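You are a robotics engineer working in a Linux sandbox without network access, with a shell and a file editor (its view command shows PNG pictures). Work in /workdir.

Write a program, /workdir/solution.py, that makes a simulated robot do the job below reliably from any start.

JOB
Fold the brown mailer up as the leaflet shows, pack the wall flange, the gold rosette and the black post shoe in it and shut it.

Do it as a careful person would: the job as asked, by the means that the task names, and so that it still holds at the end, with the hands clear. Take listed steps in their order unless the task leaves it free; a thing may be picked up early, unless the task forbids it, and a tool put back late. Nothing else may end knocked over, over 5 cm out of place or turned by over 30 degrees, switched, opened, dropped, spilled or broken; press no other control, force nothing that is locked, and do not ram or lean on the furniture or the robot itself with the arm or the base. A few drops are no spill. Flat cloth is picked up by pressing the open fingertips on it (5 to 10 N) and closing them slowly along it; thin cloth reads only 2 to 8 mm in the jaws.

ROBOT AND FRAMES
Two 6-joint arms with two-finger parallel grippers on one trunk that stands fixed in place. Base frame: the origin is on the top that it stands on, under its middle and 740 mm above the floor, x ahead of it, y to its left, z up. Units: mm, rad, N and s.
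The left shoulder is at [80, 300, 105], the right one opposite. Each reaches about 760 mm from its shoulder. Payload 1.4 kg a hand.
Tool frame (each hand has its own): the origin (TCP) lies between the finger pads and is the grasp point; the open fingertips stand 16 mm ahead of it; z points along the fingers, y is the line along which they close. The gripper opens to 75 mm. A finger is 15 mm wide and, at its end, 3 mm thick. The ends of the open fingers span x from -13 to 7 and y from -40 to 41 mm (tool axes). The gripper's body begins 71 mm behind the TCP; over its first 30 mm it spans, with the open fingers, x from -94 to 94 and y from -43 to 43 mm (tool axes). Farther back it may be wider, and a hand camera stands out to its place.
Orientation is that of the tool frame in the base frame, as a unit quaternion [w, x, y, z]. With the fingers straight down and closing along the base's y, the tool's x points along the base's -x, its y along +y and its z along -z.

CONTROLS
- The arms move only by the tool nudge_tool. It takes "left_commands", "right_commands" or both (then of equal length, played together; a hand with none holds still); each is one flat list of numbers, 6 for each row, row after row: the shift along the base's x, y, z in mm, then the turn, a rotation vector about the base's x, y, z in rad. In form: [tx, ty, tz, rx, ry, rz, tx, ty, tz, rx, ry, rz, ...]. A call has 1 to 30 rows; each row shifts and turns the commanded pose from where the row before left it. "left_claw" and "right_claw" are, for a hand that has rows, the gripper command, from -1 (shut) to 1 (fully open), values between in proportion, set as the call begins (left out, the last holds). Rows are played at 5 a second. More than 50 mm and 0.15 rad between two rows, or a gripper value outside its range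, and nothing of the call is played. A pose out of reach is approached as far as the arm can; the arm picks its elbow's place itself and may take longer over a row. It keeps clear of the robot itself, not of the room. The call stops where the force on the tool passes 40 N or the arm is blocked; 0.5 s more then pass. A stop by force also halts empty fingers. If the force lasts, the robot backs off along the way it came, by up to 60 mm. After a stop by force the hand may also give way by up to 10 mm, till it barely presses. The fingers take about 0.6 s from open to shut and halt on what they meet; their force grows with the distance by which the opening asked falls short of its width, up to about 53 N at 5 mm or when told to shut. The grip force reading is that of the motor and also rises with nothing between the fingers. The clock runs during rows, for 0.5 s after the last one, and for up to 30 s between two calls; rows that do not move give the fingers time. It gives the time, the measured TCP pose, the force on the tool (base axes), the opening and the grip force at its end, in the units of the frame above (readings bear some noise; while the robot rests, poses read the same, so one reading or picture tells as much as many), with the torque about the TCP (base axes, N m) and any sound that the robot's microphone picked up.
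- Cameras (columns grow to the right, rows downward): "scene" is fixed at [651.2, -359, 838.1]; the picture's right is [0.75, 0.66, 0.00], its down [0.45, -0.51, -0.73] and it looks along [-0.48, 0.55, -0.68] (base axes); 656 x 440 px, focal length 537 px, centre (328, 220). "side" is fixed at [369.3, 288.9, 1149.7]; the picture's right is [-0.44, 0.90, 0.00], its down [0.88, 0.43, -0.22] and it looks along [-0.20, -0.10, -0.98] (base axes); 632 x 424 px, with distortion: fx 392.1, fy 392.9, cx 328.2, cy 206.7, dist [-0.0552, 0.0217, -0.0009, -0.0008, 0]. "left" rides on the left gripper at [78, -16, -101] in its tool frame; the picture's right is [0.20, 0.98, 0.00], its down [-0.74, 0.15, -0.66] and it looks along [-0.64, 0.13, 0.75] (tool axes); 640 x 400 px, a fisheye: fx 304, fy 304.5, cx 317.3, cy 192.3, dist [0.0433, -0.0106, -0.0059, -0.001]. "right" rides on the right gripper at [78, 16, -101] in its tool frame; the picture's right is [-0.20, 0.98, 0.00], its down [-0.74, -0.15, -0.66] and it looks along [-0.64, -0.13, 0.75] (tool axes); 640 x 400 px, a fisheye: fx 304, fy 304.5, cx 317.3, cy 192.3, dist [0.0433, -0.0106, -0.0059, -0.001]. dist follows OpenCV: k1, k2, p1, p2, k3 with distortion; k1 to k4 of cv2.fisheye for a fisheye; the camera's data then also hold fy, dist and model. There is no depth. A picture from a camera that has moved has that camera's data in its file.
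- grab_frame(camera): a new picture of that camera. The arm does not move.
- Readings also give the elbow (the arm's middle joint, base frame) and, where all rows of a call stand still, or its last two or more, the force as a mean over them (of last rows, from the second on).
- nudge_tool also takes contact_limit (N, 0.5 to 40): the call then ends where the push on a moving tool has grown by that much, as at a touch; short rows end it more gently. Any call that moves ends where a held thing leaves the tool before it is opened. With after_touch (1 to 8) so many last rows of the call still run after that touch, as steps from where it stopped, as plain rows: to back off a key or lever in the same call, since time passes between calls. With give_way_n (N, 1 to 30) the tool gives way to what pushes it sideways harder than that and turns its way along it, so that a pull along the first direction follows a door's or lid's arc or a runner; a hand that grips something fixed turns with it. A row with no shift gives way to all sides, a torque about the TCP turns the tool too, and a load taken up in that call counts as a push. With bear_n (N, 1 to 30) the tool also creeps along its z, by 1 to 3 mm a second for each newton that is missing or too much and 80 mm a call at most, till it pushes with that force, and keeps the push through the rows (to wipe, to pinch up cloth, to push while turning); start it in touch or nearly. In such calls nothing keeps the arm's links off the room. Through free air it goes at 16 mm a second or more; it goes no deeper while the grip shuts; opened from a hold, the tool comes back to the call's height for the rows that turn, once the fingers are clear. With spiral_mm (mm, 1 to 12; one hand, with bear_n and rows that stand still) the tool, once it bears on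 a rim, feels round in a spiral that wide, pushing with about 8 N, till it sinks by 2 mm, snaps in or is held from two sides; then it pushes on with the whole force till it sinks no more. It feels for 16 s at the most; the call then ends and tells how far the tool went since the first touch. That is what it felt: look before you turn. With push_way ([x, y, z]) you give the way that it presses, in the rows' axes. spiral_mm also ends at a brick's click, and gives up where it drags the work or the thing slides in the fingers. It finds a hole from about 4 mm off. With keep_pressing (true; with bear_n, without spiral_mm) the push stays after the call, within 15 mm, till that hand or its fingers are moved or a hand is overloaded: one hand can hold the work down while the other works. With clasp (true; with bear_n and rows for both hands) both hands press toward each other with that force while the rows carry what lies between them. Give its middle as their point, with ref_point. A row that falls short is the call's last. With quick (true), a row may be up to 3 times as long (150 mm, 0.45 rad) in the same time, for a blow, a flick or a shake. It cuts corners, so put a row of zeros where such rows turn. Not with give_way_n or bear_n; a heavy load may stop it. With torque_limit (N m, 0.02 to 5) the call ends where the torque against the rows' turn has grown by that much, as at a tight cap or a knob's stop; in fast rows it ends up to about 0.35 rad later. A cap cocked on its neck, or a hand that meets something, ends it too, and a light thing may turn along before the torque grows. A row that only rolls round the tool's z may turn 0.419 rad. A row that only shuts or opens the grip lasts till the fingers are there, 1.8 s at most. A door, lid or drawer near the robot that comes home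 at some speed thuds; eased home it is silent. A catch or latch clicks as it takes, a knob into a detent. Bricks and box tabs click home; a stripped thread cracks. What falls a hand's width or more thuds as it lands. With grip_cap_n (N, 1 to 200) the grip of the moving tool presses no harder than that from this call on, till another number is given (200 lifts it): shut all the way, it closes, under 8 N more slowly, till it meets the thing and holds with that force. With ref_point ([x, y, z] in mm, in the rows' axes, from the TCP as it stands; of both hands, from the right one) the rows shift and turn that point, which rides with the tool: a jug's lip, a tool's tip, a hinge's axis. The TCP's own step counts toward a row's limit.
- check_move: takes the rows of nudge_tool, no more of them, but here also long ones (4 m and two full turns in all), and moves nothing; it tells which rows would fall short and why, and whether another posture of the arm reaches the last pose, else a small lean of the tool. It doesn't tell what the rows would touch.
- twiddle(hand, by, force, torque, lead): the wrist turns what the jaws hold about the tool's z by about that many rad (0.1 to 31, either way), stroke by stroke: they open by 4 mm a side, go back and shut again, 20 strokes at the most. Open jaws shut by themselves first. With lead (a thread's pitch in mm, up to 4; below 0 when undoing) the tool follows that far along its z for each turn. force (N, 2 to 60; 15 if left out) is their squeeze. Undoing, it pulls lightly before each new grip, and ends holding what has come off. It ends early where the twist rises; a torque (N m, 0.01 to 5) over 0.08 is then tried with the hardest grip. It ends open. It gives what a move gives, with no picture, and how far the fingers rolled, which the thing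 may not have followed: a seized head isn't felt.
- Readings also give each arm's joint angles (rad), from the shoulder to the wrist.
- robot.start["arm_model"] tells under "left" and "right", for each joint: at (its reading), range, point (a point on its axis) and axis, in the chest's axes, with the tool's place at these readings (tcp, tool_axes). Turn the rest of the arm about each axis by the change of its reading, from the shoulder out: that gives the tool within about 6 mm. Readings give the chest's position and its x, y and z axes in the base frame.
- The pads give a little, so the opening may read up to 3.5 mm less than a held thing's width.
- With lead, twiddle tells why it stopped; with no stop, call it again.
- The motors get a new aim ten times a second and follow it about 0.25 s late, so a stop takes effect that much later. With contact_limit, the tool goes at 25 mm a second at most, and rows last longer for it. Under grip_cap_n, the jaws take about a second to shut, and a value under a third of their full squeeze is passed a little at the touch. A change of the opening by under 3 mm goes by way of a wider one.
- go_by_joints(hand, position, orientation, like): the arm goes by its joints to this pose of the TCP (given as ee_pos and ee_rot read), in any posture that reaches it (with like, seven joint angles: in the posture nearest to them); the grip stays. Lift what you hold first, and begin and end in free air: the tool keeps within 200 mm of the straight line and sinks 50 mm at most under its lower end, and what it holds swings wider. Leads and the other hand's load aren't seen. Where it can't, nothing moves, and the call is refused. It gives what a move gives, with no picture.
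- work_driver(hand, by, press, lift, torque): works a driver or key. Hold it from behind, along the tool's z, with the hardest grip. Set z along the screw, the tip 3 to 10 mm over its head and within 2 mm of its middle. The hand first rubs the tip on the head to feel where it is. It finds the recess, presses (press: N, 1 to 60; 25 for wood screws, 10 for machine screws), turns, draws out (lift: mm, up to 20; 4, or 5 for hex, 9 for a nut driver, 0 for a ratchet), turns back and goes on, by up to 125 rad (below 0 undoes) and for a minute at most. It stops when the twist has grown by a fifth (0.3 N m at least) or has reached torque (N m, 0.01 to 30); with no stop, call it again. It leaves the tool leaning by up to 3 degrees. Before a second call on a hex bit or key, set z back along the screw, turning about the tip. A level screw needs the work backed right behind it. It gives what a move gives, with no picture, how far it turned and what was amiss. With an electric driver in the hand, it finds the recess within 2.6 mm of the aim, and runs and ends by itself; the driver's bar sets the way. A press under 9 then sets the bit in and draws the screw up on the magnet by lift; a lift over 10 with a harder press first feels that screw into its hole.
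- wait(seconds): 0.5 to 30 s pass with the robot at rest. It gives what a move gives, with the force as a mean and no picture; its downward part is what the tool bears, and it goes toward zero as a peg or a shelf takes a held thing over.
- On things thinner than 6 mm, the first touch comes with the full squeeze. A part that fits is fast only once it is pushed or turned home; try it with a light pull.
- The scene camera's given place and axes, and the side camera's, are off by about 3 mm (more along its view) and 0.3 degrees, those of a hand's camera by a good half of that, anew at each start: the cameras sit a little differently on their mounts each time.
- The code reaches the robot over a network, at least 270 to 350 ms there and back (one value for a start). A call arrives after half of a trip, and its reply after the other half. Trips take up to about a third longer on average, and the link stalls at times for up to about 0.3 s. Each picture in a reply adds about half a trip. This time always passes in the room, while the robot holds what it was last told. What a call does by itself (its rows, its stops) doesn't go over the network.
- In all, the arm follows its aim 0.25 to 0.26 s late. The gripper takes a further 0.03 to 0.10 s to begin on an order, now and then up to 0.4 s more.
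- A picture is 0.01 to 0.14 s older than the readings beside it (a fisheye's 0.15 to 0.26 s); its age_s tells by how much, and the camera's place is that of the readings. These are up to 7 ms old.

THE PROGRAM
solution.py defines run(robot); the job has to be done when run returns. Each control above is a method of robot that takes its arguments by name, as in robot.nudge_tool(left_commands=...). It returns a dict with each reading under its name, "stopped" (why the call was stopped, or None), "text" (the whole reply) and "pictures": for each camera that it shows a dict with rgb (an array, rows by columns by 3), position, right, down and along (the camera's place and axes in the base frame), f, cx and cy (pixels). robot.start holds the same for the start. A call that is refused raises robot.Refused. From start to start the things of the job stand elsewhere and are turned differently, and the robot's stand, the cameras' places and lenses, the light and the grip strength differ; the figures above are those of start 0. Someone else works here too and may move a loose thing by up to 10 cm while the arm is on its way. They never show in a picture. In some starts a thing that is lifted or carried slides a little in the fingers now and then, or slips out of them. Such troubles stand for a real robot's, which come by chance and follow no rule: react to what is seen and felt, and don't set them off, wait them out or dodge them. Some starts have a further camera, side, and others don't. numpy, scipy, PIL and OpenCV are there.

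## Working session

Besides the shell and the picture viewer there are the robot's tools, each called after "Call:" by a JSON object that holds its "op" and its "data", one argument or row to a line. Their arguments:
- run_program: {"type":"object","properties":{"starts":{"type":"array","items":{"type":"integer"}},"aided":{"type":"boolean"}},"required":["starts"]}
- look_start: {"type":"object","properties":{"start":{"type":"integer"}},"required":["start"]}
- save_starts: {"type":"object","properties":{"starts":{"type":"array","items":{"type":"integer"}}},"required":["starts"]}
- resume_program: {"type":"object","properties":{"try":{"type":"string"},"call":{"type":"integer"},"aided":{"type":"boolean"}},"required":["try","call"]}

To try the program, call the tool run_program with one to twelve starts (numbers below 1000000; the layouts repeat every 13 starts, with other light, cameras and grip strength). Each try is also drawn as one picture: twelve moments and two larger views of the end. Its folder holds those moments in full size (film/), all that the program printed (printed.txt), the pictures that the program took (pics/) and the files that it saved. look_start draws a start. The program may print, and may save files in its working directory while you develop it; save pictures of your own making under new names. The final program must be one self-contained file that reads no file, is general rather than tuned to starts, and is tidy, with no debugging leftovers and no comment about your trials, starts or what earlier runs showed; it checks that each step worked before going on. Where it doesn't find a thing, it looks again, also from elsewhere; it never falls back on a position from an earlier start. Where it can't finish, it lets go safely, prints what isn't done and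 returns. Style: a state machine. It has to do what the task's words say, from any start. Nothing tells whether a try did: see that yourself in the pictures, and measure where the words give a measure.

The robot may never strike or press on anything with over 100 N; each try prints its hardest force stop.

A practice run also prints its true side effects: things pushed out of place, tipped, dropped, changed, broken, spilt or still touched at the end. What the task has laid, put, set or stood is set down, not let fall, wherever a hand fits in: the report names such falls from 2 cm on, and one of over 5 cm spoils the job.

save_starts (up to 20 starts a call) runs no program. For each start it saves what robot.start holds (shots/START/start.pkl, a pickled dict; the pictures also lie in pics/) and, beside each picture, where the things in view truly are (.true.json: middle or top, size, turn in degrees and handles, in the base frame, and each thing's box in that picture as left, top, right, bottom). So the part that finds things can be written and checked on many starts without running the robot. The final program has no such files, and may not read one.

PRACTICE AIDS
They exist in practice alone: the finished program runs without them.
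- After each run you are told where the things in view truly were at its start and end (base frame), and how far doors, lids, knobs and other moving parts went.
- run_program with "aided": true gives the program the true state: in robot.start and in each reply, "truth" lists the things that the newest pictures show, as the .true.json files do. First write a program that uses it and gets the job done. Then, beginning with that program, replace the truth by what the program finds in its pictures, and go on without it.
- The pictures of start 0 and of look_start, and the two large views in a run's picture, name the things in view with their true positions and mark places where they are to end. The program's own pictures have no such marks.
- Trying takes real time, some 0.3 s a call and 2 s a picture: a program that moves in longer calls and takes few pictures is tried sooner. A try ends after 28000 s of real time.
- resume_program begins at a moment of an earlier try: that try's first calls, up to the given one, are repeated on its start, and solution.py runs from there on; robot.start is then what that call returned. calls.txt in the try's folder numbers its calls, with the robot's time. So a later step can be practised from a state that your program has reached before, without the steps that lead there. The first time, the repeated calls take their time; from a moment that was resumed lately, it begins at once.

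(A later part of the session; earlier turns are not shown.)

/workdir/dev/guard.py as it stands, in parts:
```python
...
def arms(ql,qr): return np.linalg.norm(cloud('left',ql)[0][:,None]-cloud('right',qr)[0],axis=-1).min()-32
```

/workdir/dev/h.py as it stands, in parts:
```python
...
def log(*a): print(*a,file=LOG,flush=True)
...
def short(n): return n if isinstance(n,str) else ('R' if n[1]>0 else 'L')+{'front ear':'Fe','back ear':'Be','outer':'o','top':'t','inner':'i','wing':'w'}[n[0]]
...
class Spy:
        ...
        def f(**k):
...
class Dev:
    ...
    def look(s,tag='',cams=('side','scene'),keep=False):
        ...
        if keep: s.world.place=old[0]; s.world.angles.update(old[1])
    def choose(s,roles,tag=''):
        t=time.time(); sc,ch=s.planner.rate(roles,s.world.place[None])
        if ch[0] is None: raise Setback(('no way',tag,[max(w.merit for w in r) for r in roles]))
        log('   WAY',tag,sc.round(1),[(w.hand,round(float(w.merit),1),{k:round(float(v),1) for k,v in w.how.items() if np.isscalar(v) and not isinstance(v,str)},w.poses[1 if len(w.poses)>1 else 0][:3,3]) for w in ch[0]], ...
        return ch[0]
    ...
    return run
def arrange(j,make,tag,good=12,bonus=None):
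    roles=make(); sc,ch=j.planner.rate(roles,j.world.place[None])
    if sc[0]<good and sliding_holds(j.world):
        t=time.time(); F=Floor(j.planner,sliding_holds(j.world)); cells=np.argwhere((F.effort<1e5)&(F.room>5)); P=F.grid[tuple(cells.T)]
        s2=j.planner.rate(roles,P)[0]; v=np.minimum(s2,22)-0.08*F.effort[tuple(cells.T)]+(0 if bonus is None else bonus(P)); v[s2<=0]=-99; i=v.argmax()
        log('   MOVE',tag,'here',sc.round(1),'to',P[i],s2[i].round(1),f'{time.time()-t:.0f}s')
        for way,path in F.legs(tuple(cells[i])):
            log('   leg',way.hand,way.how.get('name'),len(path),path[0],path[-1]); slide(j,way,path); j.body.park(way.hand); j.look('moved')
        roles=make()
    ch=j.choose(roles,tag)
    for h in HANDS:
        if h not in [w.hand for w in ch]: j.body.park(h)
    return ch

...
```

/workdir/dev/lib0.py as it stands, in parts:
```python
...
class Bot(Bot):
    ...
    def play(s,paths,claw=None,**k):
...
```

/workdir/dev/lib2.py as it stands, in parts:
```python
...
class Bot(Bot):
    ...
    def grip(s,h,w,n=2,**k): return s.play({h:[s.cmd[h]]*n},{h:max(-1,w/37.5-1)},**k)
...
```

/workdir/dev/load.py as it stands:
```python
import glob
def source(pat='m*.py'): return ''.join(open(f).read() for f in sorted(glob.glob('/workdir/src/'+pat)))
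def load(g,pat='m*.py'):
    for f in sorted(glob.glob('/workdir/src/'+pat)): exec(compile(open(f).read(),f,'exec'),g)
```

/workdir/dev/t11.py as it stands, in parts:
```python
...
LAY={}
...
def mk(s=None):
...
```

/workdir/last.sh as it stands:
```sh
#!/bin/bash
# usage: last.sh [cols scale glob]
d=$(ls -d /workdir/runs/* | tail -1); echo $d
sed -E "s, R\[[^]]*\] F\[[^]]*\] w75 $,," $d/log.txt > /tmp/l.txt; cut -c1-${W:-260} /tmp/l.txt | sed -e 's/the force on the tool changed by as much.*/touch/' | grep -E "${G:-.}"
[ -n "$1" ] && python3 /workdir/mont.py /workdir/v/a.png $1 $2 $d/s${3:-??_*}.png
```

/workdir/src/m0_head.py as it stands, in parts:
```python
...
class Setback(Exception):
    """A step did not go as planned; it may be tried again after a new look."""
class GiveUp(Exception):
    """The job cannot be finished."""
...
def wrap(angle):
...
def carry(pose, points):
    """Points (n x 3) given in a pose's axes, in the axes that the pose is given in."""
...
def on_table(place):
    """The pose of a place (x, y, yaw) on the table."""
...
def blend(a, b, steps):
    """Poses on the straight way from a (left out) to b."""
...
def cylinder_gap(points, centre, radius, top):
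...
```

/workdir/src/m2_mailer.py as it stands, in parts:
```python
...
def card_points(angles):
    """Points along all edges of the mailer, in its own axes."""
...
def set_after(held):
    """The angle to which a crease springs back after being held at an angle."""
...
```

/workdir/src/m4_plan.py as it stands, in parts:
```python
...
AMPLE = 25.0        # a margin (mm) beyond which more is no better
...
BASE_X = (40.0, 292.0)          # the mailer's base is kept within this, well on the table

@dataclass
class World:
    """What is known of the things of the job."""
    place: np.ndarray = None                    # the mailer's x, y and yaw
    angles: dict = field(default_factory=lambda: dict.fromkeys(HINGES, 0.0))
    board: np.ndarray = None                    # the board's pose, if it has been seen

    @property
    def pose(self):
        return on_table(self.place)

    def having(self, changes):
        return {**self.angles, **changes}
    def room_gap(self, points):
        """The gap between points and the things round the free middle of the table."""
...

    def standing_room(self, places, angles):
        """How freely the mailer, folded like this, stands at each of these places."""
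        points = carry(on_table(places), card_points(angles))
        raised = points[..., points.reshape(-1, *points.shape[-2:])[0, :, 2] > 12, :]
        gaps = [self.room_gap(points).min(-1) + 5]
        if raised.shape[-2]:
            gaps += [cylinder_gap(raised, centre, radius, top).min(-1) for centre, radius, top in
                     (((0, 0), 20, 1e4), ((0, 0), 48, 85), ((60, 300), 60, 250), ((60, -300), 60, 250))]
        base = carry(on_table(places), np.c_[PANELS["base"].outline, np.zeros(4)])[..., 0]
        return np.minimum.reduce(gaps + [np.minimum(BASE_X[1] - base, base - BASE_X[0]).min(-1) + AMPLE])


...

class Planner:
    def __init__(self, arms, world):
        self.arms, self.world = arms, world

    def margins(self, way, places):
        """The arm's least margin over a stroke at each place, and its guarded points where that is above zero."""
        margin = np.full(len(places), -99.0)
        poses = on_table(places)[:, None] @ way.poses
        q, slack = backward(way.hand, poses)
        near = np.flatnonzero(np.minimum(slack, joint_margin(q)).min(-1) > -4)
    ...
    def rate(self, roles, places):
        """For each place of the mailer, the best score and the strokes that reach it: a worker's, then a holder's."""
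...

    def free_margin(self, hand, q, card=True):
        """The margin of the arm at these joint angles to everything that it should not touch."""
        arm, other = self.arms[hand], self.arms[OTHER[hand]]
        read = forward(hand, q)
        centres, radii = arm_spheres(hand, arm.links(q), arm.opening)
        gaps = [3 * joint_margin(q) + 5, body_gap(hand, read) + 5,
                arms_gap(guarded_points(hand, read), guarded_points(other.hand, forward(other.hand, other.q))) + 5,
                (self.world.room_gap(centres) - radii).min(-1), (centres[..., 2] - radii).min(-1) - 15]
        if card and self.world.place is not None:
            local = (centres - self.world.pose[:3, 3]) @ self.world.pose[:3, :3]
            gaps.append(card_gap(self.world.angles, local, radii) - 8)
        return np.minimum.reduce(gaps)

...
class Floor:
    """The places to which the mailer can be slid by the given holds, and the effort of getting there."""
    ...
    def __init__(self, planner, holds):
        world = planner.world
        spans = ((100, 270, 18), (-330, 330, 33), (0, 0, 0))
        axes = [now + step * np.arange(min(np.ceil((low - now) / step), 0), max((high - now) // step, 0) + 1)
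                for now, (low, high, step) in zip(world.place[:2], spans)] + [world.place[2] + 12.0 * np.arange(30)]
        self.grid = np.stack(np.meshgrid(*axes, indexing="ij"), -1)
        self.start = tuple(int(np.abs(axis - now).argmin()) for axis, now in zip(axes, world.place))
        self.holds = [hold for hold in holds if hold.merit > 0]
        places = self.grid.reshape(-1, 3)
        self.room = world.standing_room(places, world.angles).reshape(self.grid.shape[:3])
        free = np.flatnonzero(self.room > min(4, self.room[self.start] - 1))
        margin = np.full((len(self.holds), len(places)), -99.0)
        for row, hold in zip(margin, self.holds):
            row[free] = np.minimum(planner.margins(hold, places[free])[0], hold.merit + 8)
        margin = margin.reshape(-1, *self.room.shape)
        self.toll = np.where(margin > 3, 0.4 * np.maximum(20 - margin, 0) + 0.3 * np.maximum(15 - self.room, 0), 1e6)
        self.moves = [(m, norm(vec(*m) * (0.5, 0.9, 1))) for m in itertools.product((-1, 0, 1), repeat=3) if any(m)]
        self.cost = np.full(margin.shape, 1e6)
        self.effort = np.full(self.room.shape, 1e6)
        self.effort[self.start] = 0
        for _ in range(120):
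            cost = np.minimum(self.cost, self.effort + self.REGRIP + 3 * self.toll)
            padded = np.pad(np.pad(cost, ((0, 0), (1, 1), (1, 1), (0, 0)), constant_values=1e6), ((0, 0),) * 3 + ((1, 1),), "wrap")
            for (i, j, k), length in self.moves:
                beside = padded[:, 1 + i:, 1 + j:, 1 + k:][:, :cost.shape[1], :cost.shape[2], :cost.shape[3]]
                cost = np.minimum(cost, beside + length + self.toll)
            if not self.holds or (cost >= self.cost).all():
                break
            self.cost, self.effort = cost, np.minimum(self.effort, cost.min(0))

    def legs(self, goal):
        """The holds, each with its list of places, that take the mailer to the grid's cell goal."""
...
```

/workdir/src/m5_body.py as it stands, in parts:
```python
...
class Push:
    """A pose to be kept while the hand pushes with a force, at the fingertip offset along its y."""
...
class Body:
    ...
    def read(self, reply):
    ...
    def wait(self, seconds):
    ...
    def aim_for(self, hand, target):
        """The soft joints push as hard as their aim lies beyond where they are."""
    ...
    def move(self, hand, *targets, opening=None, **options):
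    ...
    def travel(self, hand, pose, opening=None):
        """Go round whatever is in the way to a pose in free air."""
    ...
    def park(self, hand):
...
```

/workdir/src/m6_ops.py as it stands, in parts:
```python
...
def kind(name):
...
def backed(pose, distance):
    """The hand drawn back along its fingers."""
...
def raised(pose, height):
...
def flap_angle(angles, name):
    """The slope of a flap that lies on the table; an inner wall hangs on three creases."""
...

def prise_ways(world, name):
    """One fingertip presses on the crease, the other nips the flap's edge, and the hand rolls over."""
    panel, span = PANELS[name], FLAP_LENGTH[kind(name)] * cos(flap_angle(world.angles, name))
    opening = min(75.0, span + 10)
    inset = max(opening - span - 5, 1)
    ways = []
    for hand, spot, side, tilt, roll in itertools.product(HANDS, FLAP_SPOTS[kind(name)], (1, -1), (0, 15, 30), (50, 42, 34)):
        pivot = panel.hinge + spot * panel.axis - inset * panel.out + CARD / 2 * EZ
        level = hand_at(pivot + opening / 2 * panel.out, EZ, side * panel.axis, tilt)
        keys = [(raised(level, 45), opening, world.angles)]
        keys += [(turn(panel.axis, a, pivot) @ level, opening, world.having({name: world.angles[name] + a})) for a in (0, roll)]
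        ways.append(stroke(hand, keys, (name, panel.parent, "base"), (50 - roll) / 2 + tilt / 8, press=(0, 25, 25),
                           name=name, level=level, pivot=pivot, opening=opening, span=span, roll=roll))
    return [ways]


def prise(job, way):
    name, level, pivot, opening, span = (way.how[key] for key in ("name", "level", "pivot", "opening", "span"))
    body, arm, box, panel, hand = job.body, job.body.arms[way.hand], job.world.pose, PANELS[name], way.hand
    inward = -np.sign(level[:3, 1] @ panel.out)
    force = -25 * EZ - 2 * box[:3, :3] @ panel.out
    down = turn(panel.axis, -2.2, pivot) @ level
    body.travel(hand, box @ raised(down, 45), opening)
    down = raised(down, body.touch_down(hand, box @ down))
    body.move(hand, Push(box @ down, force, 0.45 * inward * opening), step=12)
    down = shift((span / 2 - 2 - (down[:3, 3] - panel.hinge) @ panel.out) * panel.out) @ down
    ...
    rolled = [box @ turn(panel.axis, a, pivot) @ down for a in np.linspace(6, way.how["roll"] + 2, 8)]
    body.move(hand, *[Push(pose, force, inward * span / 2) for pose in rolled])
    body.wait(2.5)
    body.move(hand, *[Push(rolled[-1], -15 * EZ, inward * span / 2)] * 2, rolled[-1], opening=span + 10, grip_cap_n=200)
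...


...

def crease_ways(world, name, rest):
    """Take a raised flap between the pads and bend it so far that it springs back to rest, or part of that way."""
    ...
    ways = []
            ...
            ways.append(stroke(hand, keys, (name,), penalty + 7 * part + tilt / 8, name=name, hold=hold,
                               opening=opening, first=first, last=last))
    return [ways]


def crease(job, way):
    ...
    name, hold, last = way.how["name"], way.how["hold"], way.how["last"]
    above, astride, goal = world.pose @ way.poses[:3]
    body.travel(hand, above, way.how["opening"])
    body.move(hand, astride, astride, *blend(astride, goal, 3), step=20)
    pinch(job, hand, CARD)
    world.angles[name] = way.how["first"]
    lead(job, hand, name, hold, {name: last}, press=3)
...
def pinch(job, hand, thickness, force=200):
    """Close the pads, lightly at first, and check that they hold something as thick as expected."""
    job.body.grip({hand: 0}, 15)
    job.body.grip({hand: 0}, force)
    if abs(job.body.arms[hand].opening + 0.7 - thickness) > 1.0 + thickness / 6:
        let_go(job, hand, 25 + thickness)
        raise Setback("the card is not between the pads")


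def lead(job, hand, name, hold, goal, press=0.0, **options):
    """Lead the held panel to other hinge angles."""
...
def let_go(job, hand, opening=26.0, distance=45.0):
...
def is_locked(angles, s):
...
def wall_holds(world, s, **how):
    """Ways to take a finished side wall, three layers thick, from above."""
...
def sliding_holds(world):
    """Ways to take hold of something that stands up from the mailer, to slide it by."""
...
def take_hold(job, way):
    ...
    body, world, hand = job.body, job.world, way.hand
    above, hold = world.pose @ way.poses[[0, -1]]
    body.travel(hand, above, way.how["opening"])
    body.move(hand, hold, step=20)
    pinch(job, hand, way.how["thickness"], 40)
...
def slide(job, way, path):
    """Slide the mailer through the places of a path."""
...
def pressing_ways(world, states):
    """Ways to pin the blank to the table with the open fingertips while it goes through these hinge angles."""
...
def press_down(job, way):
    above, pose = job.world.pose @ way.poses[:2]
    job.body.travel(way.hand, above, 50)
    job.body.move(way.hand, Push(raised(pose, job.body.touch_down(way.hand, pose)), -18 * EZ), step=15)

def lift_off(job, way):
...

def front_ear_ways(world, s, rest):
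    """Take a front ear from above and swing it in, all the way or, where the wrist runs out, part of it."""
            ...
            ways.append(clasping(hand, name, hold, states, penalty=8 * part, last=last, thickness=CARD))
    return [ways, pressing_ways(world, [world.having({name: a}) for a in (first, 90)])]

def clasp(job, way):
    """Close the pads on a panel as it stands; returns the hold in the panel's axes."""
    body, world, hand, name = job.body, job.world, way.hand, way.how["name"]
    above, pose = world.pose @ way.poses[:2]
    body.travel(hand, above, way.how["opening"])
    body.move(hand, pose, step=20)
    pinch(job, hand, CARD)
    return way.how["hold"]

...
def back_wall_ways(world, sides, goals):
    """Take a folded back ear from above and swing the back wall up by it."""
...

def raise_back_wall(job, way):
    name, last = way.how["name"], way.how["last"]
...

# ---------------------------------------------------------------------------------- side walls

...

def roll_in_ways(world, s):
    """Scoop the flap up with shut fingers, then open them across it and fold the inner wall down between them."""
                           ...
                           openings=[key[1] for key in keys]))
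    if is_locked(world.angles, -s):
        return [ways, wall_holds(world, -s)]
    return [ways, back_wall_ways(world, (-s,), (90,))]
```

```bash
cd /workdir; python3 - <<'E'
s=open('src/m4_plan.py').read()
old=s[s.index('    def standing_room(self'):s.index('@dataclass\nclass Stroke')]
new='''    def head_room(self, places, angles):
        """How far the raised parts of the mailer, folded like this, are from everything at each of these places."""
        points = card_points(angles)
        points = carry(on_table(places), points[points[:, 2] > min(12, points[:, 2].max() - 1)])
        gaps = [cylinder_gap(points, centre, radius, top) for centre, radius, top in
                (((0, 0), 20, 1e4), ((0, 0), 48, 85), ((60, 300), 60, 250), ((60, -300), 60, 250))]
        return np.minimum.reduce(gaps + [self.room_gap(points) + 5]).min(-1)

    def standing_room(self, places):
        """How freely the mailer stands at each of these places."""
        base = carry(on_table(places), np.c_[PANELS["base"].outline, np.zeros(4)])[..., 0]
        return np.minimum.reduce([self.head_room(places, self.angles),
                                  self.room_gap(carry(on_table(places), card_points(self.angles))).min(-1) + 5,
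                                  np.minimum(BASE_X[1] - base, base - BASE_X[0]).min(-1) + AMPLE])


'''
s=s.replace(old,new).replace('world.standing_room(places, world.angles)','world.standing_room(places)')
s=s.replace('''class Planner:
''','''@dataclass
class Step:
    """Something to be done to the mailer: run(job, *strokes) does it, with one stroke out of each role."""
    name: str
    run: callable
    roles: list
    sweep: list             # hinge angles that the mailer goes through
    worth: float = 0.0


class Planner:
''')
s=s.replace('''    def free_margin(self''','''    def choose(self, steps, places, effort):
        """The best of these steps at the best of these places: its value, the place's index, the step, its strokes."""
        best = (-np.inf, 0, None, None)
        for step in steps:
            room = np.min([self.world.head_room(places, angles) for angles in step.sweep], 0)
            free = np.flatnonzero((room > 3) & (22 + step.worth - 0.08 * effort > best[0]))
            if len(free):
                scores, chosen = self.rate(step.roles, places[free])
                scores = np.minimum(scores, room[free] + 10)
                values = np.where(scores > 5, np.minimum(scores, 20 + scores / 15) + step.worth - 0.08 * effort[free], -np.inf)
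                if values.max() > best[0]:
                    best = (values.max(), free[values.argmax()], step, chosen[values.argmax()])
        return best

    def free_margin(self''')
open('src/m4_plan.py','w').write(s)

s=open('src/m6_ops.py').read()
s=s.replace('''def prise_ways(world, name):''','''def approach(job, way, opening):
    """Take the hand to where a stroke begins and look at the mailer once more from there."""
    job.body.travel(way.hand, job.world.pose @ way.poses[0], opening)
    job.confirm(way.hand)
    return job.world.pose @ way.poses


def prise_step(world, name):''')
s=s.replace('''name=name, level=level, pivot=pivot, opening=opening, span=span, roll=roll))
    return [ways]''','''name=name, level=level, pivot=pivot, opening=opening, span=span, roll=roll))
    return Step(f"prise up the {kind(name)}", prise, [ways], [world.having({name: a}) for a in (20, 50)],
                -12 * (flap_angle(world.angles, name) > 12))''')
s=s.replace('(0, 15, 30), (50, 42, 34))','(0, 15, 30), (46, 40, 34))').replace('(50 - roll) / 2 + tilt / 8','(46 - roll) / 2 + tilt / 8')
s=s.replace('''    body, arm, box, panel, hand = job.body, job.body.arms[way.hand], job.world.pose, PANELS[name], way.hand
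''','''    approach(job, way, opening)
    body, arm, box, panel, hand = job.body, job.body.arms[way.hand], job.world.pose, PANELS[name], way.hand
''').replace('''    body.travel(hand, box @ raised(down, 45), opening)
''','')
s=s.replace('''    body.move(hand, *[Push(pose, force, inward * span / 2) for pose in rolled])
''','''    body.play({hand: [body.aim_for(hand, Push(pose, force, inward * span / 2)) for pose in rolled]})
''')
s=s.replace('def crease_ways(world, name, rest):','def crease_step(world, name, rest):').replace('''opening=opening, first=first, last=last))
    return [ways]''','''opening=opening, first=first, last=last))
    return Step(f"fold the {kind(name)}", crease, [ways], [world.having({name: a}) for a in (slope, 60)], 2)''')
s=s.replace('''    above, astride, goal = world.pose @ way.poses[:3]
    body.travel(hand, above, way.how["opening"])
''','''    astride, goal = approach(job, way, way.how["opening"])[1:3]
''')
s=s.replace('''    above, hold = world.pose @ way.poses[[0, -1]]
    body.travel(hand, above, way.how["opening"])
''','''    hold = approach(job, way, way.how["opening"])[-1]
''')
s=s.replace('''    above, pose = job.world.pose @ way.poses[:2]
    job.body.travel(way.hand, above, 50)
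''','''    pose = approach(job, way, 50)[1]
''')
s=s.replace('def front_ear_ways(world, s, rest):','def front_ear_step(world, s, rest):').replace('''    return [ways, pressing_ways(world, [world.having({name: a}) for a in (first, 90)])]''','''    sweep = [world.having({name: a}) for a in (first, 45, 90)]
    return Step("fold in a front ear", fold_front_ear, [ways, pressing_ways(world, sweep)], sweep, 2 * (first > 25))''')
s=s.replace('''    body, world, hand, name = job.body, job.world, way.hand, way.how["name"]
    above, pose = world.pose @ way.poses[:2]
    body.travel(hand, above, way.how["opening"])
    body.move(hand, pose, step=20)
    pinch(job, hand, CARD)
''','''    job.body.move(way.hand, approach(job, way, way.how["opening"])[1], step=20)
    pinch(job, way.hand, CARD)
''')
old=s[s.index('def raise_back_wall('):s.index('# ---------------------------------------------------------------------------------- side walls')]
new='''def back_wall_step(world):
    sweep = [world.having({"back": a}) for a in (8, 30, 75)]
    roles = [back_wall_ways(world, (1, -1), (75, 85)), pressing_ways(world, sweep[1:])]
    return Step("raise the back wall", raise_back_wall, roles, sweep)


def raise_back_wall(job, way, holder):
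    name, last = way.how["name"], way.how["last"]
    press_down(job, holder)
    hold = clasp(job, way)
    job.world.angles[name] = 90
    lead(job, way.hand, name, hold, {"back": last}, press=2)
    job.body.wait(5)
    lead(job, way.hand, name, hold, {"back": set_after(last)})
    let_go(job, way.hand)
    lift_off(job, holder)


'''
s=s.replace(old,new)
s=s.replace('def roll_in_ways(world, s):','def roll_in_step(world, s):')
s=s[:s.index('    if is_locked(world.angles, -s):\n        return [ways, wall')]+'''    holds = wall_holds(world, -s) if is_locked(world.angles, -s) else back_wall_ways(world, (-s,), (90,))
    return Step("roll in a side wall", roll_in, [ways, holds], [{**upright, ("outer", s): a} for a in (15, 45)])


def roll_in(job, way, holder):
    pass


def folding_steps(world):
    """The steps that may come next in making the tray."""
    angles, steps = world.angles, []
    flaps = [name for name in ("front", ("back ear", 1), ("back ear", -1)) if angles[name] < 80]
    for name in flaps:
        if angles[name] < 42:
            steps.append(prise_step(world, name))
        if angles[name] > 12:
            steps.append(crease_step(world, name, 88 if name == "front" else 90))
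    if "front" not in flaps:
        steps += [front_ear_step(world, s, 90) for s in (1, -1) if angles["front ear", s] < 80]
    if not steps and angles["back"] < 30:
        steps.append(back_wall_step(world))
    steps = steps or [prise_step(world, ("inner", s)) for s in (1, -1) if flap_angle(angles, ("inner", s)) < 12]
    return steps or [roll_in_step(world, s) for s in (1, -1) if not is_locked(angles, s)]
'''
open('src/m6_ops.py','w').write(s)

s=open('dev/h.py').read()
s=s[:s.index('def arrange(')]
s=s.replace("    def choose(s,roles","""    def confirm(s,h): s.look('c',(h,))
    def choose(s,roles""")
s+='''
def desc(ch): return [(w.hand,round(float(w.merit),1),{k:(round(float(v),1) if np.isscalar(v) and not isinstance(v,str) else short(v)) for k,v in w.how.items() if k=='name' or np.isscalar(v)},w.poses[1][:3,3]) for w in ch]
def arrange(j,make,good=12):
    w,p=j.world,j.planner
    for k in range(3):
        t=time.time(); S=make(w); v,_,st,ch=p.choose(S,w.place[None],np.zeros(1))
        if v>=good-3*k or not sliding_holds(w): break
        F=Floor(p,sliding_holds(w)); cells=np.argwhere((F.effort<1e5)&((F.room>5)|(F.effort==0))); at=tuple(cells.T)
        v2,i,st2,_=p.choose(S,F.grid[at],F.effort[at]); legs=F.legs(tuple(cells[i]))
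        log('   MOVE',st2 and st2.name,'here',round(v,1),'to',F.grid[at][i],round(v2,1),f'{time.time()-t:.0f}s')
        if not legs or v2<=v: break
        for way,path in legs:
            log('   leg',way.hand,way.how.get('name'),len(path),path[0],path[-1]); attempt(j,lambda j,way:slide(j,way,path),way); j.look('moved',(way.hand,'side'))
    if st is None: raise Setback('no way')
    log('   WAY',st.name,round(v,1),desc(ch))
    for h in HANDS:
        if h not in [x.hand for x in ch]: j.body.park(h)
    return st,ch
def attempt(j,f,*a):
    try: f(j,*a)
    except Setback as e:
        log('   SETBACK',e)
        for h in [w.hand for w in a]:
            j.body.grip({h:max(30,j.body.arms[h].opening+10)}); j.body.play({h:[j.body.arms[h].aim+j.body.aim_for(h,backed(j.body.arms[h].pose,45))-j.body.arms[h].q]})
def advance(j,make,until=None,n=30):
    for k in range(n):
        S=make(j.world)
        if not S or S[0].name==until: break
        st,ch=arrange(j,make); attempt(j,st.run,*ch); j.look('f',[x.hand for x in ch]+['side','scene'])
'''
open('dev/h.py','w').write(s)
E
cat > solution.py <<'E'
import sys; sys.path.insert(0,'/workdir/dev')
from h import *
@guarded
def run(j):
    j.look('a')
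    advance(j,folding_steps,'roll in a side wall',18)
E
cat > dev/seq.py <<'E'
from t11 import *
def apply(w,st,ch):
    a=w.angles; h=ch[0].how; f=st.run
    if f is prise: a[h['name']]=0.45*(a[h['name']]*2+h['roll'])
    elif f is raise_back_wall: a['back']=set_after(h['last'])
    elif f is roll_in: s=h['s']; a.update({'back':90,('outer',s):90,('top',s):90,('inner',s):90})
    else: a[h['name']]=set_after(h['last'])
    return f"{f.__name__[:2]}{short(h['name']) if 'name' in h else ''}:{ch[0].hand[0]}"
def sim(lay,dp=(0,0,0),make=None):
    w,p=mk(lay); w.place=LAY[lay]['p']+dp; out=[]
    for k in range(30):
        S=folding_steps(w)
        if not S: break
        v,_,st,ch=p.choose(S,w.place[None],np.zeros(1))
        if v<12 and sliding_holds(w):
            F=Floor(p,sliding_holds(w)); cells=np.argwhere((F.effort<1e5)&((F.room>5)|(F.effort==0))); at=tuple(cells.T)
            v,i,st,ch=p.choose(S,F.grid[at],F.effort[at]); P=F.grid[at][i]
            out.append(f'-{len(F.legs(tuple(cells[i])))}>({P[0]:.0f},{P[1]:.0f},{wrap(P[2]):.0f})'); w.place=P.copy()
        if st is None: out.append('STUCK '+S[0].name); break
        out.append(apply(w,st,ch)+f'{v:.0f}')
    return out,w,p
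if __name__=='__main__':
    for lay in map(int,sys.argv[1:]):
        t=time.time(); o=sim(lay)[0]; print(lay,LAY[lay]['p'],' '.join(o),f'{time.time()-t:.0f}s',flush=True)
E
cd /tmp && (timeout 550 python3 /workdir/dev/seq.py 12 0  > s1.txt 2>&1 & timeout 550 python3 /workdir/dev/seq.py 8 11 > s2.txt 2>&1; wait; cat s1.txt s2.txt)
```

```text
12 [132. -75. -97.] prLBe:r22 prRBe:r22 crLBe:l17 crLBe:r24 -1>(150,-141,-49) crRBe:r21 -1>(168,-42,-1) prfront:l20 crfront:r19 crfront:l24 foRFe:r20 foRFe:l15 -1>(240,123,83) foLFe:r18 foLFe:l12 -1>(186,-75,-25) raLBe:l11 prRi:r15 -1>(222,-141,-85) prLi:r18 -1>(204,-75,-61) ro:r4 -1>(240,57,-97) ro:l6 86s
0 [130. 130.  99.] prfront:l22 crfront:l17 -1>(148,130,111) crfront:l23 foLFe:l17 -1>(202,97,111) prLBe:l20 crLBe:r14 -1>(238,31,87) crLBe:l22 prRBe:l21 foRFe:l17 foRFe:l13 -1>(184,31,39) crRBe:l21 -1>(184,130,159) foLFe:r20 -1>(184,64,-153) raRBe:r12 prLi:l15 -1>(238,196,-93) prRi:l19 -1>(202,64,-117) ro:l4 -1>(238,-68,-81) ro:r7 117s
8 [ 136.  109. -100.] prLBe:l22 crLBe:l19 prRBe:l17 crRBe:r17 crRBe:l24 -1>(118,175,-112) crLBe:l21 -1>(190,208,140) prfront:l20 crfront:l19 -1>(190,109,140) crfront:r22 foLFe:l20 -1>(208,175,116) foLFe:l10 -1>(136,175,116) STUCK fold in a front ear 54s
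11 [140.  79. -74.] prRBe:l22 prLBe:l22 crRBe:r17 crRBe:l23 -1>(122,211,-110) crLBe:l21 -1>(158,145,-38) prfront:l20 -1>(176,244,-26) crfront:l17 -1>(194,79,-26) crfront:l19 foRFe:r20 foRFe:r14 -1>(194,112,-26) foLFe:r9 -1>(176,178,-146) foLFe:l18 -1>(140,178,-122) raRBe:r12 -1>(212,211,-86) prRi:l19 -1>(212,112,-110) prLi:l19 -1>(194,79,-122) ro:l4 -1>(212,79,-98) ro:r4 78s
```

Call:
{"op": "run_program", "data": {
  "starts": [12],
  "aided": true
}}

```text
start 12: the program ran to its end; ended at 480 s after 242 calls; force stops 1, the hardest at 40 N; side effects: none; picture: runs/036_start12/film.png
truly, at the start (base frame, mm): brown mailer middle [132.0, -75.0, 2.0], turned -97.0 degrees; wall flange middle [171.0, -455.0, 24.0], turned -122.0 degrees; brown mailer inside top [136.0, -76.0, 3.0], turned -97.0 degrees; gold rosette middle [243.0, -500.0, 24.0], turned -122.0 degrees; black post shoe middle [315.0, -545.0, 23.0], turned -122.0 degrees; order board middle [243.0, -500.0, 8.0], turned -122.0 degrees; brown mailer left lid wing middle [326.0, 16.0, 2.0], turned to 0.0 degrees (shut 90.0, open 0.0); brown mailer left inner wall middle [157.0, 134.0, 2.0], turned to 0.0 degrees (shut 90.0, open 0.0); brown mailer left back ear middle [236.0, 33.0, 2.0], turned to 0.0 degrees (shut 90.0, open 0.0); brown mailer left wall top middle [152.0, 96.0, 2.0], turned to 0.0 degrees (shut 90.0, open 0.0); brown mailer left outer wall middle [148.0, 58.0, 2.0], turned to -0.0 degrees (shut 90.0, open 0.0); brown mailer right inner wall middle [108.0, -285.0, 2.0], turned to 0.0 degrees (shut 90.0, open 0.0); brown mailer right wall top middle [112.0, -247.0, 2.0], turned to 0.0 degrees (shut 90.0, open 0.0); brown mailer lid middle [314.0, -97.0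, 2.0], turned to -0.0 degrees (shut 90.0, open 0.0); brown mailer tuck flap middle [400.0, -107.0, 2.0], turned to -0.0 degrees (shut 90.0, open 0.0); leaflet middle [540.0, -106.0, 133.0], turned -89.0 degrees
truly, at the end (base frame, mm): brown mailer middle [17.0, -6.0, 2.0], turned -37.0 degrees; wall flange middle [171.0, -455.0, 24.0], turned -122.0 degrees; brown mailer inside top [20.0, -3.0, 3.0], turned -37.0 degrees; gold rosette middle [243.0, -500.0, 24.0], turned -122.0 degrees; black post shoe middle [315.0, -545.0, 23.0], turned -122.0 degrees; brown mailer right back ear middle [166.0, -6.0, 11.0], turned to 21.1 degrees (shut 90.0, open 0.0); brown mailer right outer wall middle [124.0, -87.0, 2.0], turned to -0.0 degrees (shut 90.0, open 0.0); brown mailer right wall top middle [155.0, -111.0, 2.0], turned to 0.1 degrees (shut 90.0, open 0.0); brown mailer right inner wall middle [185.0, -134.0, 2.0], turned to 0.1 degrees (shut 90.0, open 0.0); brown mailer right lid wing middle [218.0, 70.0, 2.0], turned to 0.3 degrees (shut 90.0, open 0.0); brown mailer back wall middle [73.0, 67.0, 2.0], turned to -0.1 degrees (shut 90.0, open 0.0); brown mailer right front ear middle [58.0, -151.0, 2.0], turned to 0.2 degrees (shut 90.0, open 0.0); brown mailer lid middle [128.0, 139.0, 2.0], turned to 0.1 degrees (shut 90.0, open 0.0); brown mailer front wall middle [-38.0, -79.0, 2.0], turned to 0.0 degrees (shut 90.0, open 0.0); brown mailer left back ear middle [-5.0, 125.0, 27.0], turned to 85.6 degrees (shut 90.0, open 0.0); brown mailer tuck flap middle [180.0, 208.0, 2.0], turned to 0.0 degrees (shut 90.0, open 0.0)
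truly, parts that move: brown mailer left lid wing turns from 90 (shut) to 0 (open) degrees: 0 at the start, 0 to 0.5 on the way, 0.5 at the end; brown mailer left inner wall turns from 90 (shut) to 0 (open) degrees: 0 at the start, 0 to 0 on the way, -0 at the end; brown mailer left back ear turns from 90 (shut) to 0 (open) degrees: 0 at the start, 0 to 151 on the way, 85.6 at the end; brown mailer left wall top turns from 90 (shut) to 0 (open) degrees: 0 at the start, -0.1 to 0 on the way, -0.1 at the end; brown mailer left outer wall turns from 90 (shut) to 0 (open) degrees: -0 at the start, -0 to 0.3 on the way, 0 at the end; brown mailer right inner wall turns from 90 (shut) to 0 (open) degrees: 0 at the start, 0 to 0.1 on the way, 0.1 at the end; brown mailer right wall top turns from 90 (shut) to 0 (open) degrees: 0 at the start, 0 to 0.1 on the way, 0.1 at the end; brown mailer lid turns from 90 (shut) to 0 (open) degrees: -0 at the start, -0.4 to 0.4 on the way, 0.1 at the end
```

```bash
cd /workdir; G='WAY|MOVE|leg|SETBACK|STOP|SOUND|STATE [0-9]+ (f|moved)' W=210 ./last.sh; python3 - <<'E'
import json,glob,pickle
import numpy as np
for f in sorted(glob.glob('/workdir/runs/036_start12/p*.pkl')):
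    d=pickle.load(open(f,'rb')); m=[t for t in d['truth'] if t['name']=='brown mailer']
    if d['tag']=='c': print(f[-7:-4],d['cam'],m and (m[0]['centre'][:2],m[0]['yaw']),end='; ')
E
```

```text
/workdir/runs/036_start12
   WAY prise up the back ear 21.8 [('right', 23.7, {'name': 'LBe', 'opening': 62.0, 'span': 52.0, 'roll': 46.0}, array([-121.,   86.,    3.]))]
   STATE 16 f [132. -79. -97.] tilt 0  LBe=11
   WAY prise up the back ear 21.8 [('right', 23.7, {'name': 'LBe', 'opening': 61.0, 'span': 51.0, 'roll': 46.0}, array([-120.5,   86. ,    3. ]))]
   STATE 30 f [132. -79. -97.] tilt 0  LBe=31
   WAY fold the back ear 21.7 [('left', 17.9, {'name': 'LBe', 'opening': 25.5, 'first': 44.8, 'last': 108.0}, array([-118.6,   86. ,   12.5]))]
   STATE 44 f [133. -82. -96.] tilt 0  LBe=61
   WAY fold the back ear 23.5 [('right', 20.0, {'name': 'LBe', 'opening': 31.7, 'first': 87.0, 'last': 150.9}, array([-112. ,   86. ,   21.4]))]
   STATE 58 f [137. -82. -96.] tilt 0  LBe=89
   WAY prise up the back ear 21.6 [('right', 22.0, {'name': 'RBe', 'opening': 62.0, 'span': 52.0, 'roll': 40.0}, array([121.,  86.,   3.]))]
   STATE 71 f [137. -80. -96.] tilt 0  RBe=16 LBe=88
   MOVE fold the back ear here 9.5 to [ 137. -113.  -48.] 20.2 5s
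   leg left ('back ear', -1) 5 [137. -80. -96.] [ 137. -113.  -48.]
   STATE 82 moved [ 150. -121.  -48.] tilt 0  RBe=16? LBe=86
   WAY fold the back ear 22.5 [('right', 17.9, {'name': 'RBe', 'opening': 26.6, 'first': 51.9, 'last': 150.9}, array([135.2,  86.2,  10. ]))]
   SETBACK the card is not between the pads
   STATE 95 f [ 142. -114.  -47.] tilt 0  RBe=21 LBe=86
   WAY fold the back ear 23.5 [('right', 19.1, {'name': 'RBe', 'opening': 30.0, 'first': 57.1, 'last': 150.9}, array([130.2,  86.2,  10.6]))]
   SETBACK the card is not between the pads
   STATE 107 f [ 130. -102.  -46.] tilt 0  RBe=21 LBe=86
   WAY fold the back ear 23.5 [('right', 19.0, {'name': 'RBe', 'opening': 30.1, 'first': 57.3, 'last': 150.9}, array([130.1,  86.1,  10.7]))]
   SETBACK the card is not between the pads
   STATE 119 f [119. -92. -46.] tilt 0  RBe=21 LBe=86
   WAY fold the back ear 23.4 [('right', 19.0, {'name': 'RBe', 'opening': 30.1, 'first': 57.2, 'last': 150.9}, array([130.2,  86.1,  10.7]))]
   SETBACK the card is not between the pads
   STATE 131 f [107. -82. -45.] tilt 0  RBe=21 LBe=86
   WAY fold the back ear 23.4 [('right', 19.1, {'name': 'RBe', 'opening': 30.0, 'first': 57.1, 'last': 150.9}, array([130.2,  86.1,  10.7]))]
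   SETBACK the card is not between the pads
   STATE 143 f [ 95. -72. -44.] tilt 0  RBe=21 LBe=86
   WAY fold the back ear 19.4 [('right', 15.0, {'name': 'RBe', 'opening': 30.0, 'first': 57.1, 'last': 108.0}, array([130.2,  86.1,  10.7]))]
   STATE 156 f [ 87. -64. -43.] tilt 0  RBe=21 LBe=86
   WAY fold the back ear 19.5 [('right', 15.0, {'name': 'RBe', 'opening': 30.0, 'first': 57.1, 'last': 108.0}, array([130.2,  86.1,  10.7]))]
   SETBACK the card is not between the pads
   STATE 168 f [ 77. -56. -43.] tilt 0  RBe=21 LBe=86?
   WAY fold the back ear 19.6 [('right', 15.0, {'name': 'RBe', 'opening': 30.1, 'first': 57.2, 'last': 108.0}, array([130.2,  86.1,  10.7]))]
   SETBACK the card is not between the pads
   STATE 180 f [ 68. -48. -42.] tilt 0  RBe=21 LBe=86?
   WAY fold the back ear 19.6 [('right', 15.0, {'name': 'RBe', 'opening': 30.0, 'first': 57.1, 'last': 108.0}, array([130.2,  86.1,  10.7]))]
   STATE 193 f [ 60. -40. -41.] tilt 0  RBe=21 LBe=86
   WAY fold the back ear 19.6 [('right', 15.0, {'name': 'RBe', 'opening': 30.0, 'first': 57.1, 'last': 108.0}, array([130.2,  86.1,  10.7]))]
   SETBACK the card is not between the pads
   STATE 205 f [ 49. -31. -40.] tilt 0  RBe=21 LBe=86?
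   WAY fold the back ear 19.5 [('right', 15.0, {'name': 'RBe', 'opening': 30.0, 'first': 57.1, 'last': 108.0}, array([130.2,  86.1,  10.7]))]
   SETBACK the card is not between the pads
   STATE 217 f [ 39. -23. -39.] tilt 0  RBe=21 LBe=86
   WAY fold the back ear 19.4 [('right', 15.0, {'name': 'RBe', 'opening': 30.0, 'first': 57.1, 'last': 108.0}, array([130.2,  86.1,  10.7]))]
   SETBACK the card is not between the pads
   STATE 229 f [ 28. -14. -38.] tilt 0  RBe=21 LBe=86
   WAY fold the back ear 19.2 [('right', 15.0, {'name': 'RBe', 'opening': 30.0, 'first': 57.1, 'last': 108.0}, array([130.2,  86.1,  10.7]))]
   STATE 242 f [ 17.  -6. -37.] tilt 0  RBe=21 LBe=86
005 right ([132.0, -75.0], -97.0); 019 right ([132.0, -79.0], -97.0); 033 left ([132.0, -79.0], -97.0); 047 right ([133.0, -82.0], -96.0); 060 right ([137.0, -82.0], -96.0); 074 left ([137.0, -80.0], -96.0); 085 right ([150.0, -121.0], -48.0); 097 right ([142.0, -114.0], -47.0); 109 right ([130.0, -102.0], -46.0); 121 right ([119.0, -92.0], -46.0); 133 right ([107.0, -82.0], -45.0); 145 right ([95.0, -72.0], -44.0); 158 right ([87.0, -64.0], -43.0); 170 right ([77.0, -56.0], -43.0); 182 right ([68.0, -48.0], -42.0); 195 right ([60.0, -40.0], -41.0); 207 right ([49.0, -31.0], -40.0); 219 right ([39.0, -23.0], -39.0); 231 right ([28.0, -14.0], -38.0); 
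```

```bash
cd /workdir; sed -n '1,30p' runs/036_start12/log.txt | cut -c1-200 | grep -v WAY; echo ...; awk '/^(8[3-9]|9[0-9]|10[0-7]) /' runs/036_start12/log.txt | cut -c1-200; python3 mont.py v/a.png 2 1 runs/036_start12/s097_*.png runs/036_start12/s105_*.png runs/036_start12/s005_*.png runs/036_start12/s033_*.png
```

```text
   STATE 2 a [132. -75. -97.] tilt 0  
3 L (-566,108,147.7)(-504,151,147.8) up(0.24,-0.34,0.91) F(-1,2,2) w75.0 
4 R (-154,85,50.3)(-92,86,50.1) up(0.00,-0.01,1.00) F(3,-2,-1) w61.8 
   STATE 5 c [132. -75. -97.] tilt 0  
6 R (-153,85,-0.4)(-91,86,1.3) up(-0.03,0.00,1.00) F(-1,2,4) w61.8 
7 R (-152,86,-3.6)(-90,86,-1.0) up(-0.04,-0.00,1.00) F(0,-1,24) w61.9 
8 R (-148,87,-3.6)(-90,87,-1.0) up(-0.04,-0.00,1.00) F(-3,1,24) w57.2 
9 R (-147,86,-3.6)(-91,87,-1.0) up(-0.04,-0.00,1.00) F(-2,-0,24) w56.9 
10 R (-146,85,35.4)(-95,85,4.0) up(0.52,0.01,0.85) F(-0,-1,1) w59.7 {'stopped': 'stopped in row 7 (right hand): the force on the tool passed its limit at 40 N (the readings are from after the stop); t
12 R (-135,87,48.5)(-92,88,3.8) up(0.72,0.01,0.69) F(-2,0,3) w62.0 
13 R (-102,84,73.9)(-56,84,32.1) up(0.67,0.01,0.74) F(-2,1,-0) w62.2 
   STATE 16 f [132. -79. -97.] tilt 0  LBe=11
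17 R (-139,87,35.3)(-78,87,38.8) up(-0.06,-0.01,1.00) F(-2,2,0) w60.8 
18 R (-151,87,45.6)(-90,87,46.2) up(-0.01,0.00,1.00) F(-4,1,1) w60.8 
   STATE 19 c [132. -79. -97.] tilt 0  LBe=11
20 R (-152,85,-0.8)(-92,85,1.4) up(-0.04,0.01,1.00) F(-1,1,2) w60.8 
21 R (-151,87,-3.2)(-90,87,-0.8) up(-0.04,-0.00,1.00) F(-1,-1,24) w60.9 
22 R (-145,87,-2.8)(-96,87,-0.8) up(-0.04,-0.00,1.00) F(-2,0,23) w49.4 
23 R (-144,87,-3.2)(-95,86,-1.1) up(-0.04,-0.00,1.00) F(-3,0,24) w49.2 
24 R (-123,84,26.7)(-88,84,-6.0) up(0.68,0.00,0.73) F(-5,1,23) w47.8 
26 R (-137,85,48.4)(-96,85,4.0) up(0.73,0.01,0.68) F(1,0,3) w60.6 
27 R (-110,86,83.1)(-67,86,40.1) up(0.71,0.00,0.70) F(-1,1,-1) w60.6 
   STATE 30 f [132. -79. -97.] tilt 0  LBe=31
31 R (308,246,148.6)(364,224,148.8) up(-0.16,-0.39,0.91) F(-0,-1,-1) w60.6 
32 L (-154,88,29.0)(-136,88,47.1) up(-0.71,0.00,0.71) F(-0,-3,0) w25.6 
   STATE 33 c [132. -79. -97.] tilt 0  LBe=31
34 L (-122,87,6.0)(-104,87,24.1) up(-0.71,0.01,0.71) F(-0,0,-0) w25.6 
...
83 L (-313,508,144.2)(-290,503,144.2) up(-0.09,-0.40,0.91) F(1,1,0) w24.2 
84 R (149,75,48.7)(171,75,32.5) up(0.58,-0.26,0.77) F(-1,-3,0) w26.9 
86 R (111,84,38.0)(132,84,21.5) up(0.59,-0.25,0.77) F(0,-0,-1) w27.1 
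87 R (119,84,33.1)(120,84,32.9) up(0.59,-0.26,0.77) F(1,-0,-0) w0.2 
88 R (119,84,33.1)(120,84,32.9) up(0.59,-0.26,0.77) F(-1,0,-1) w0.2 
89 R (108,85,41.9)(131,84,24.7) up(0.59,-0.26,0.77) F(-1,-1,-0) w28.1 
90 R (132,72,75.3)(154,72,58.1) up(0.59,-0.25,0.77) F(-1,-1,-1) w28.1 
91 R (128,73,78.4)(159,72,54.9) up(0.59,-0.25,0.77) F(1,0,-0) w38.4 
92 R (154,63,115.8)(184,62,92.5) up(0.58,-0.26,0.77) F(-2,-1,-1) w38.4 
96 R (139,76,51.5)(165,76,35.2) up(0.52,-0.26,0.81) F(2,2,1) w30.3 
98 R (103,87,37.3)(129,87,21.0) up(0.52,-0.26,0.82) F(1,0,-0) w30.4 
99 R (114,85,30.6)(115,85,30.4) up(0.52,-0.25,0.82) F(-1,1,0) w0.3 
100 R (114,85,30.6)(115,85,30.4) up(0.52,-0.25,0.82) F(-1,0,-1) w0.3 
101 R (103,86,38.3)(126,86,23.3) up(0.52,-0.25,0.82) F(-0,0,0) w27.9 
102 R (123,74,72.6)(146,74,57.6) up(0.51,-0.25,0.82) F(-1,-0,-2) w27.9 
103 R (118,75,76.5)(150,74,56.3) up(0.51,-0.26,0.82) F(-1,0,-0) w37.8 
104 R (142,62,114.4)(173,62,94.1) up(0.52,-0.25,0.82) F(-2,0,-1) w37.8 
```

View /workdir/v/a.png

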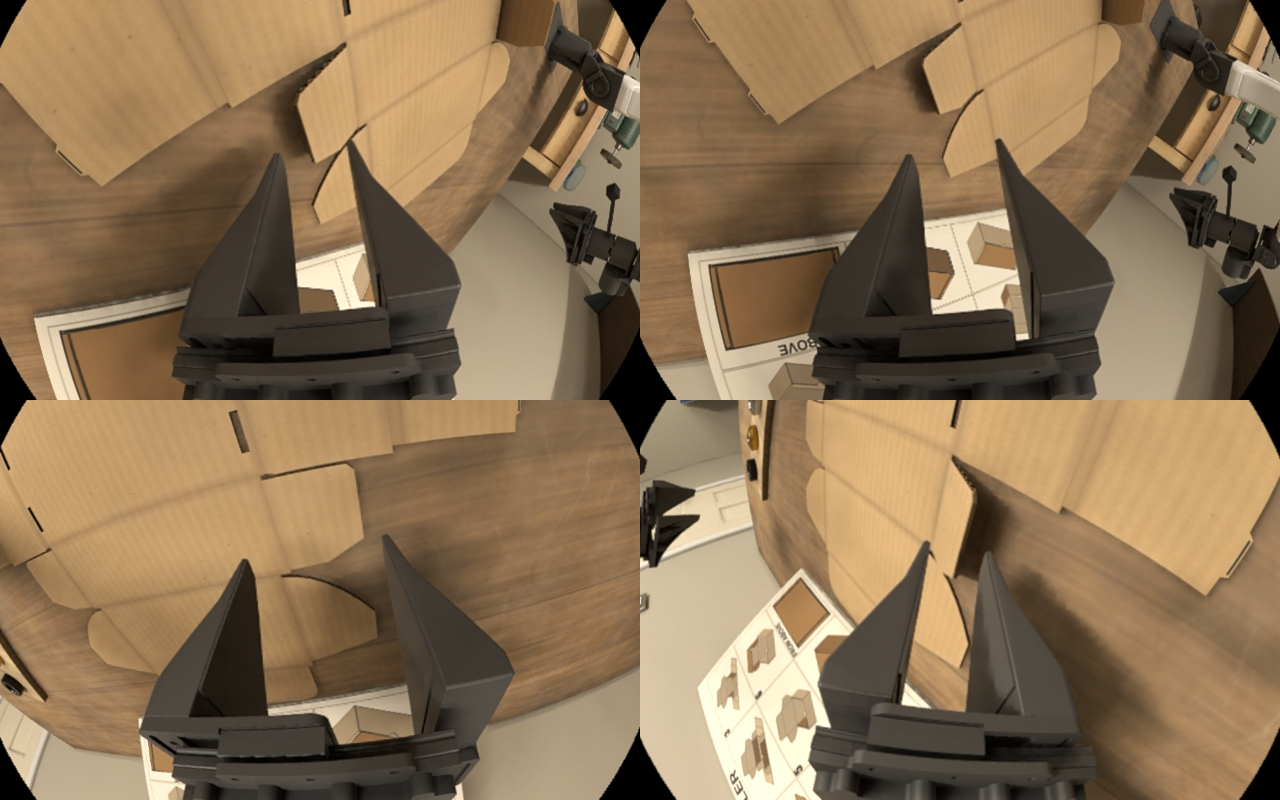

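```bash
cd /workdir; python3 - <<'E'
s=open('src/m6_ops.py').read()
s=s.replace('''    body.move(hand, astride, astride, *blend(astride, goal, 3), step=20)
    pinch(job, hand, CARD)
''','''    body.move(hand, astride, step=20)
    body.grip({hand: 0}, 15)
    body.move(hand, *blend(astride, goal, 4), opening=0, grip_cap_n=200)
    check_pads(job, hand, CARD)
''')
s=s.replace('''    job.body.grip({hand: 0}, force)
    if abs(job.body''','''    job.body.grip({hand: 0}, force)
    check_pads(job, hand, thickness)


def check_pads(job, hand, thickness):
    if abs(job.body''').replace('''    """Close the pads, lightly at first, and check that they hold something as thick as expected."""''','''    """Close the pads, lightly at first.""" ''').replace('first.""" ','first."""')
s=s.replace('''    body.play({hand: [body.aim_for(hand, Push(pose, force, inward * span / 2)) for pose in rolled]})
    body.wait(2.5)
    body.move(hand, *[Push(rolled[-1], -15 * EZ,''','''    body.play({hand: [body.aim_for(hand, Push(pose, share * force, inward * span / 2))
                      for pose, share in zip(rolled, np.linspace(1, 0.55, 8))]})
    body.wait(4)
    body.move(hand, *[Push(rolled[-1], -12 * EZ,''')
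open('src/m6_ops.py','w').write(s)
s=open('dev/h.py').read()
s=s.replace("        log('   SETBACK',e)\n","        log('   SETBACK',e); j.bad=getattr(j,'bad',0)+1\n        if j.bad>2: raise GiveUp('setbacks')\n")
open('dev/h.py','w').write(s)
E
grep -n -E '^(8[0-3]) ' runs/036_start12/calls.txt
```

```text
80:80 184.9 s nudge_tool
81:81 185.3 s grab_frame
82:82 185.9 s grab_frame
83:83 191.6 s nudge_tool
```

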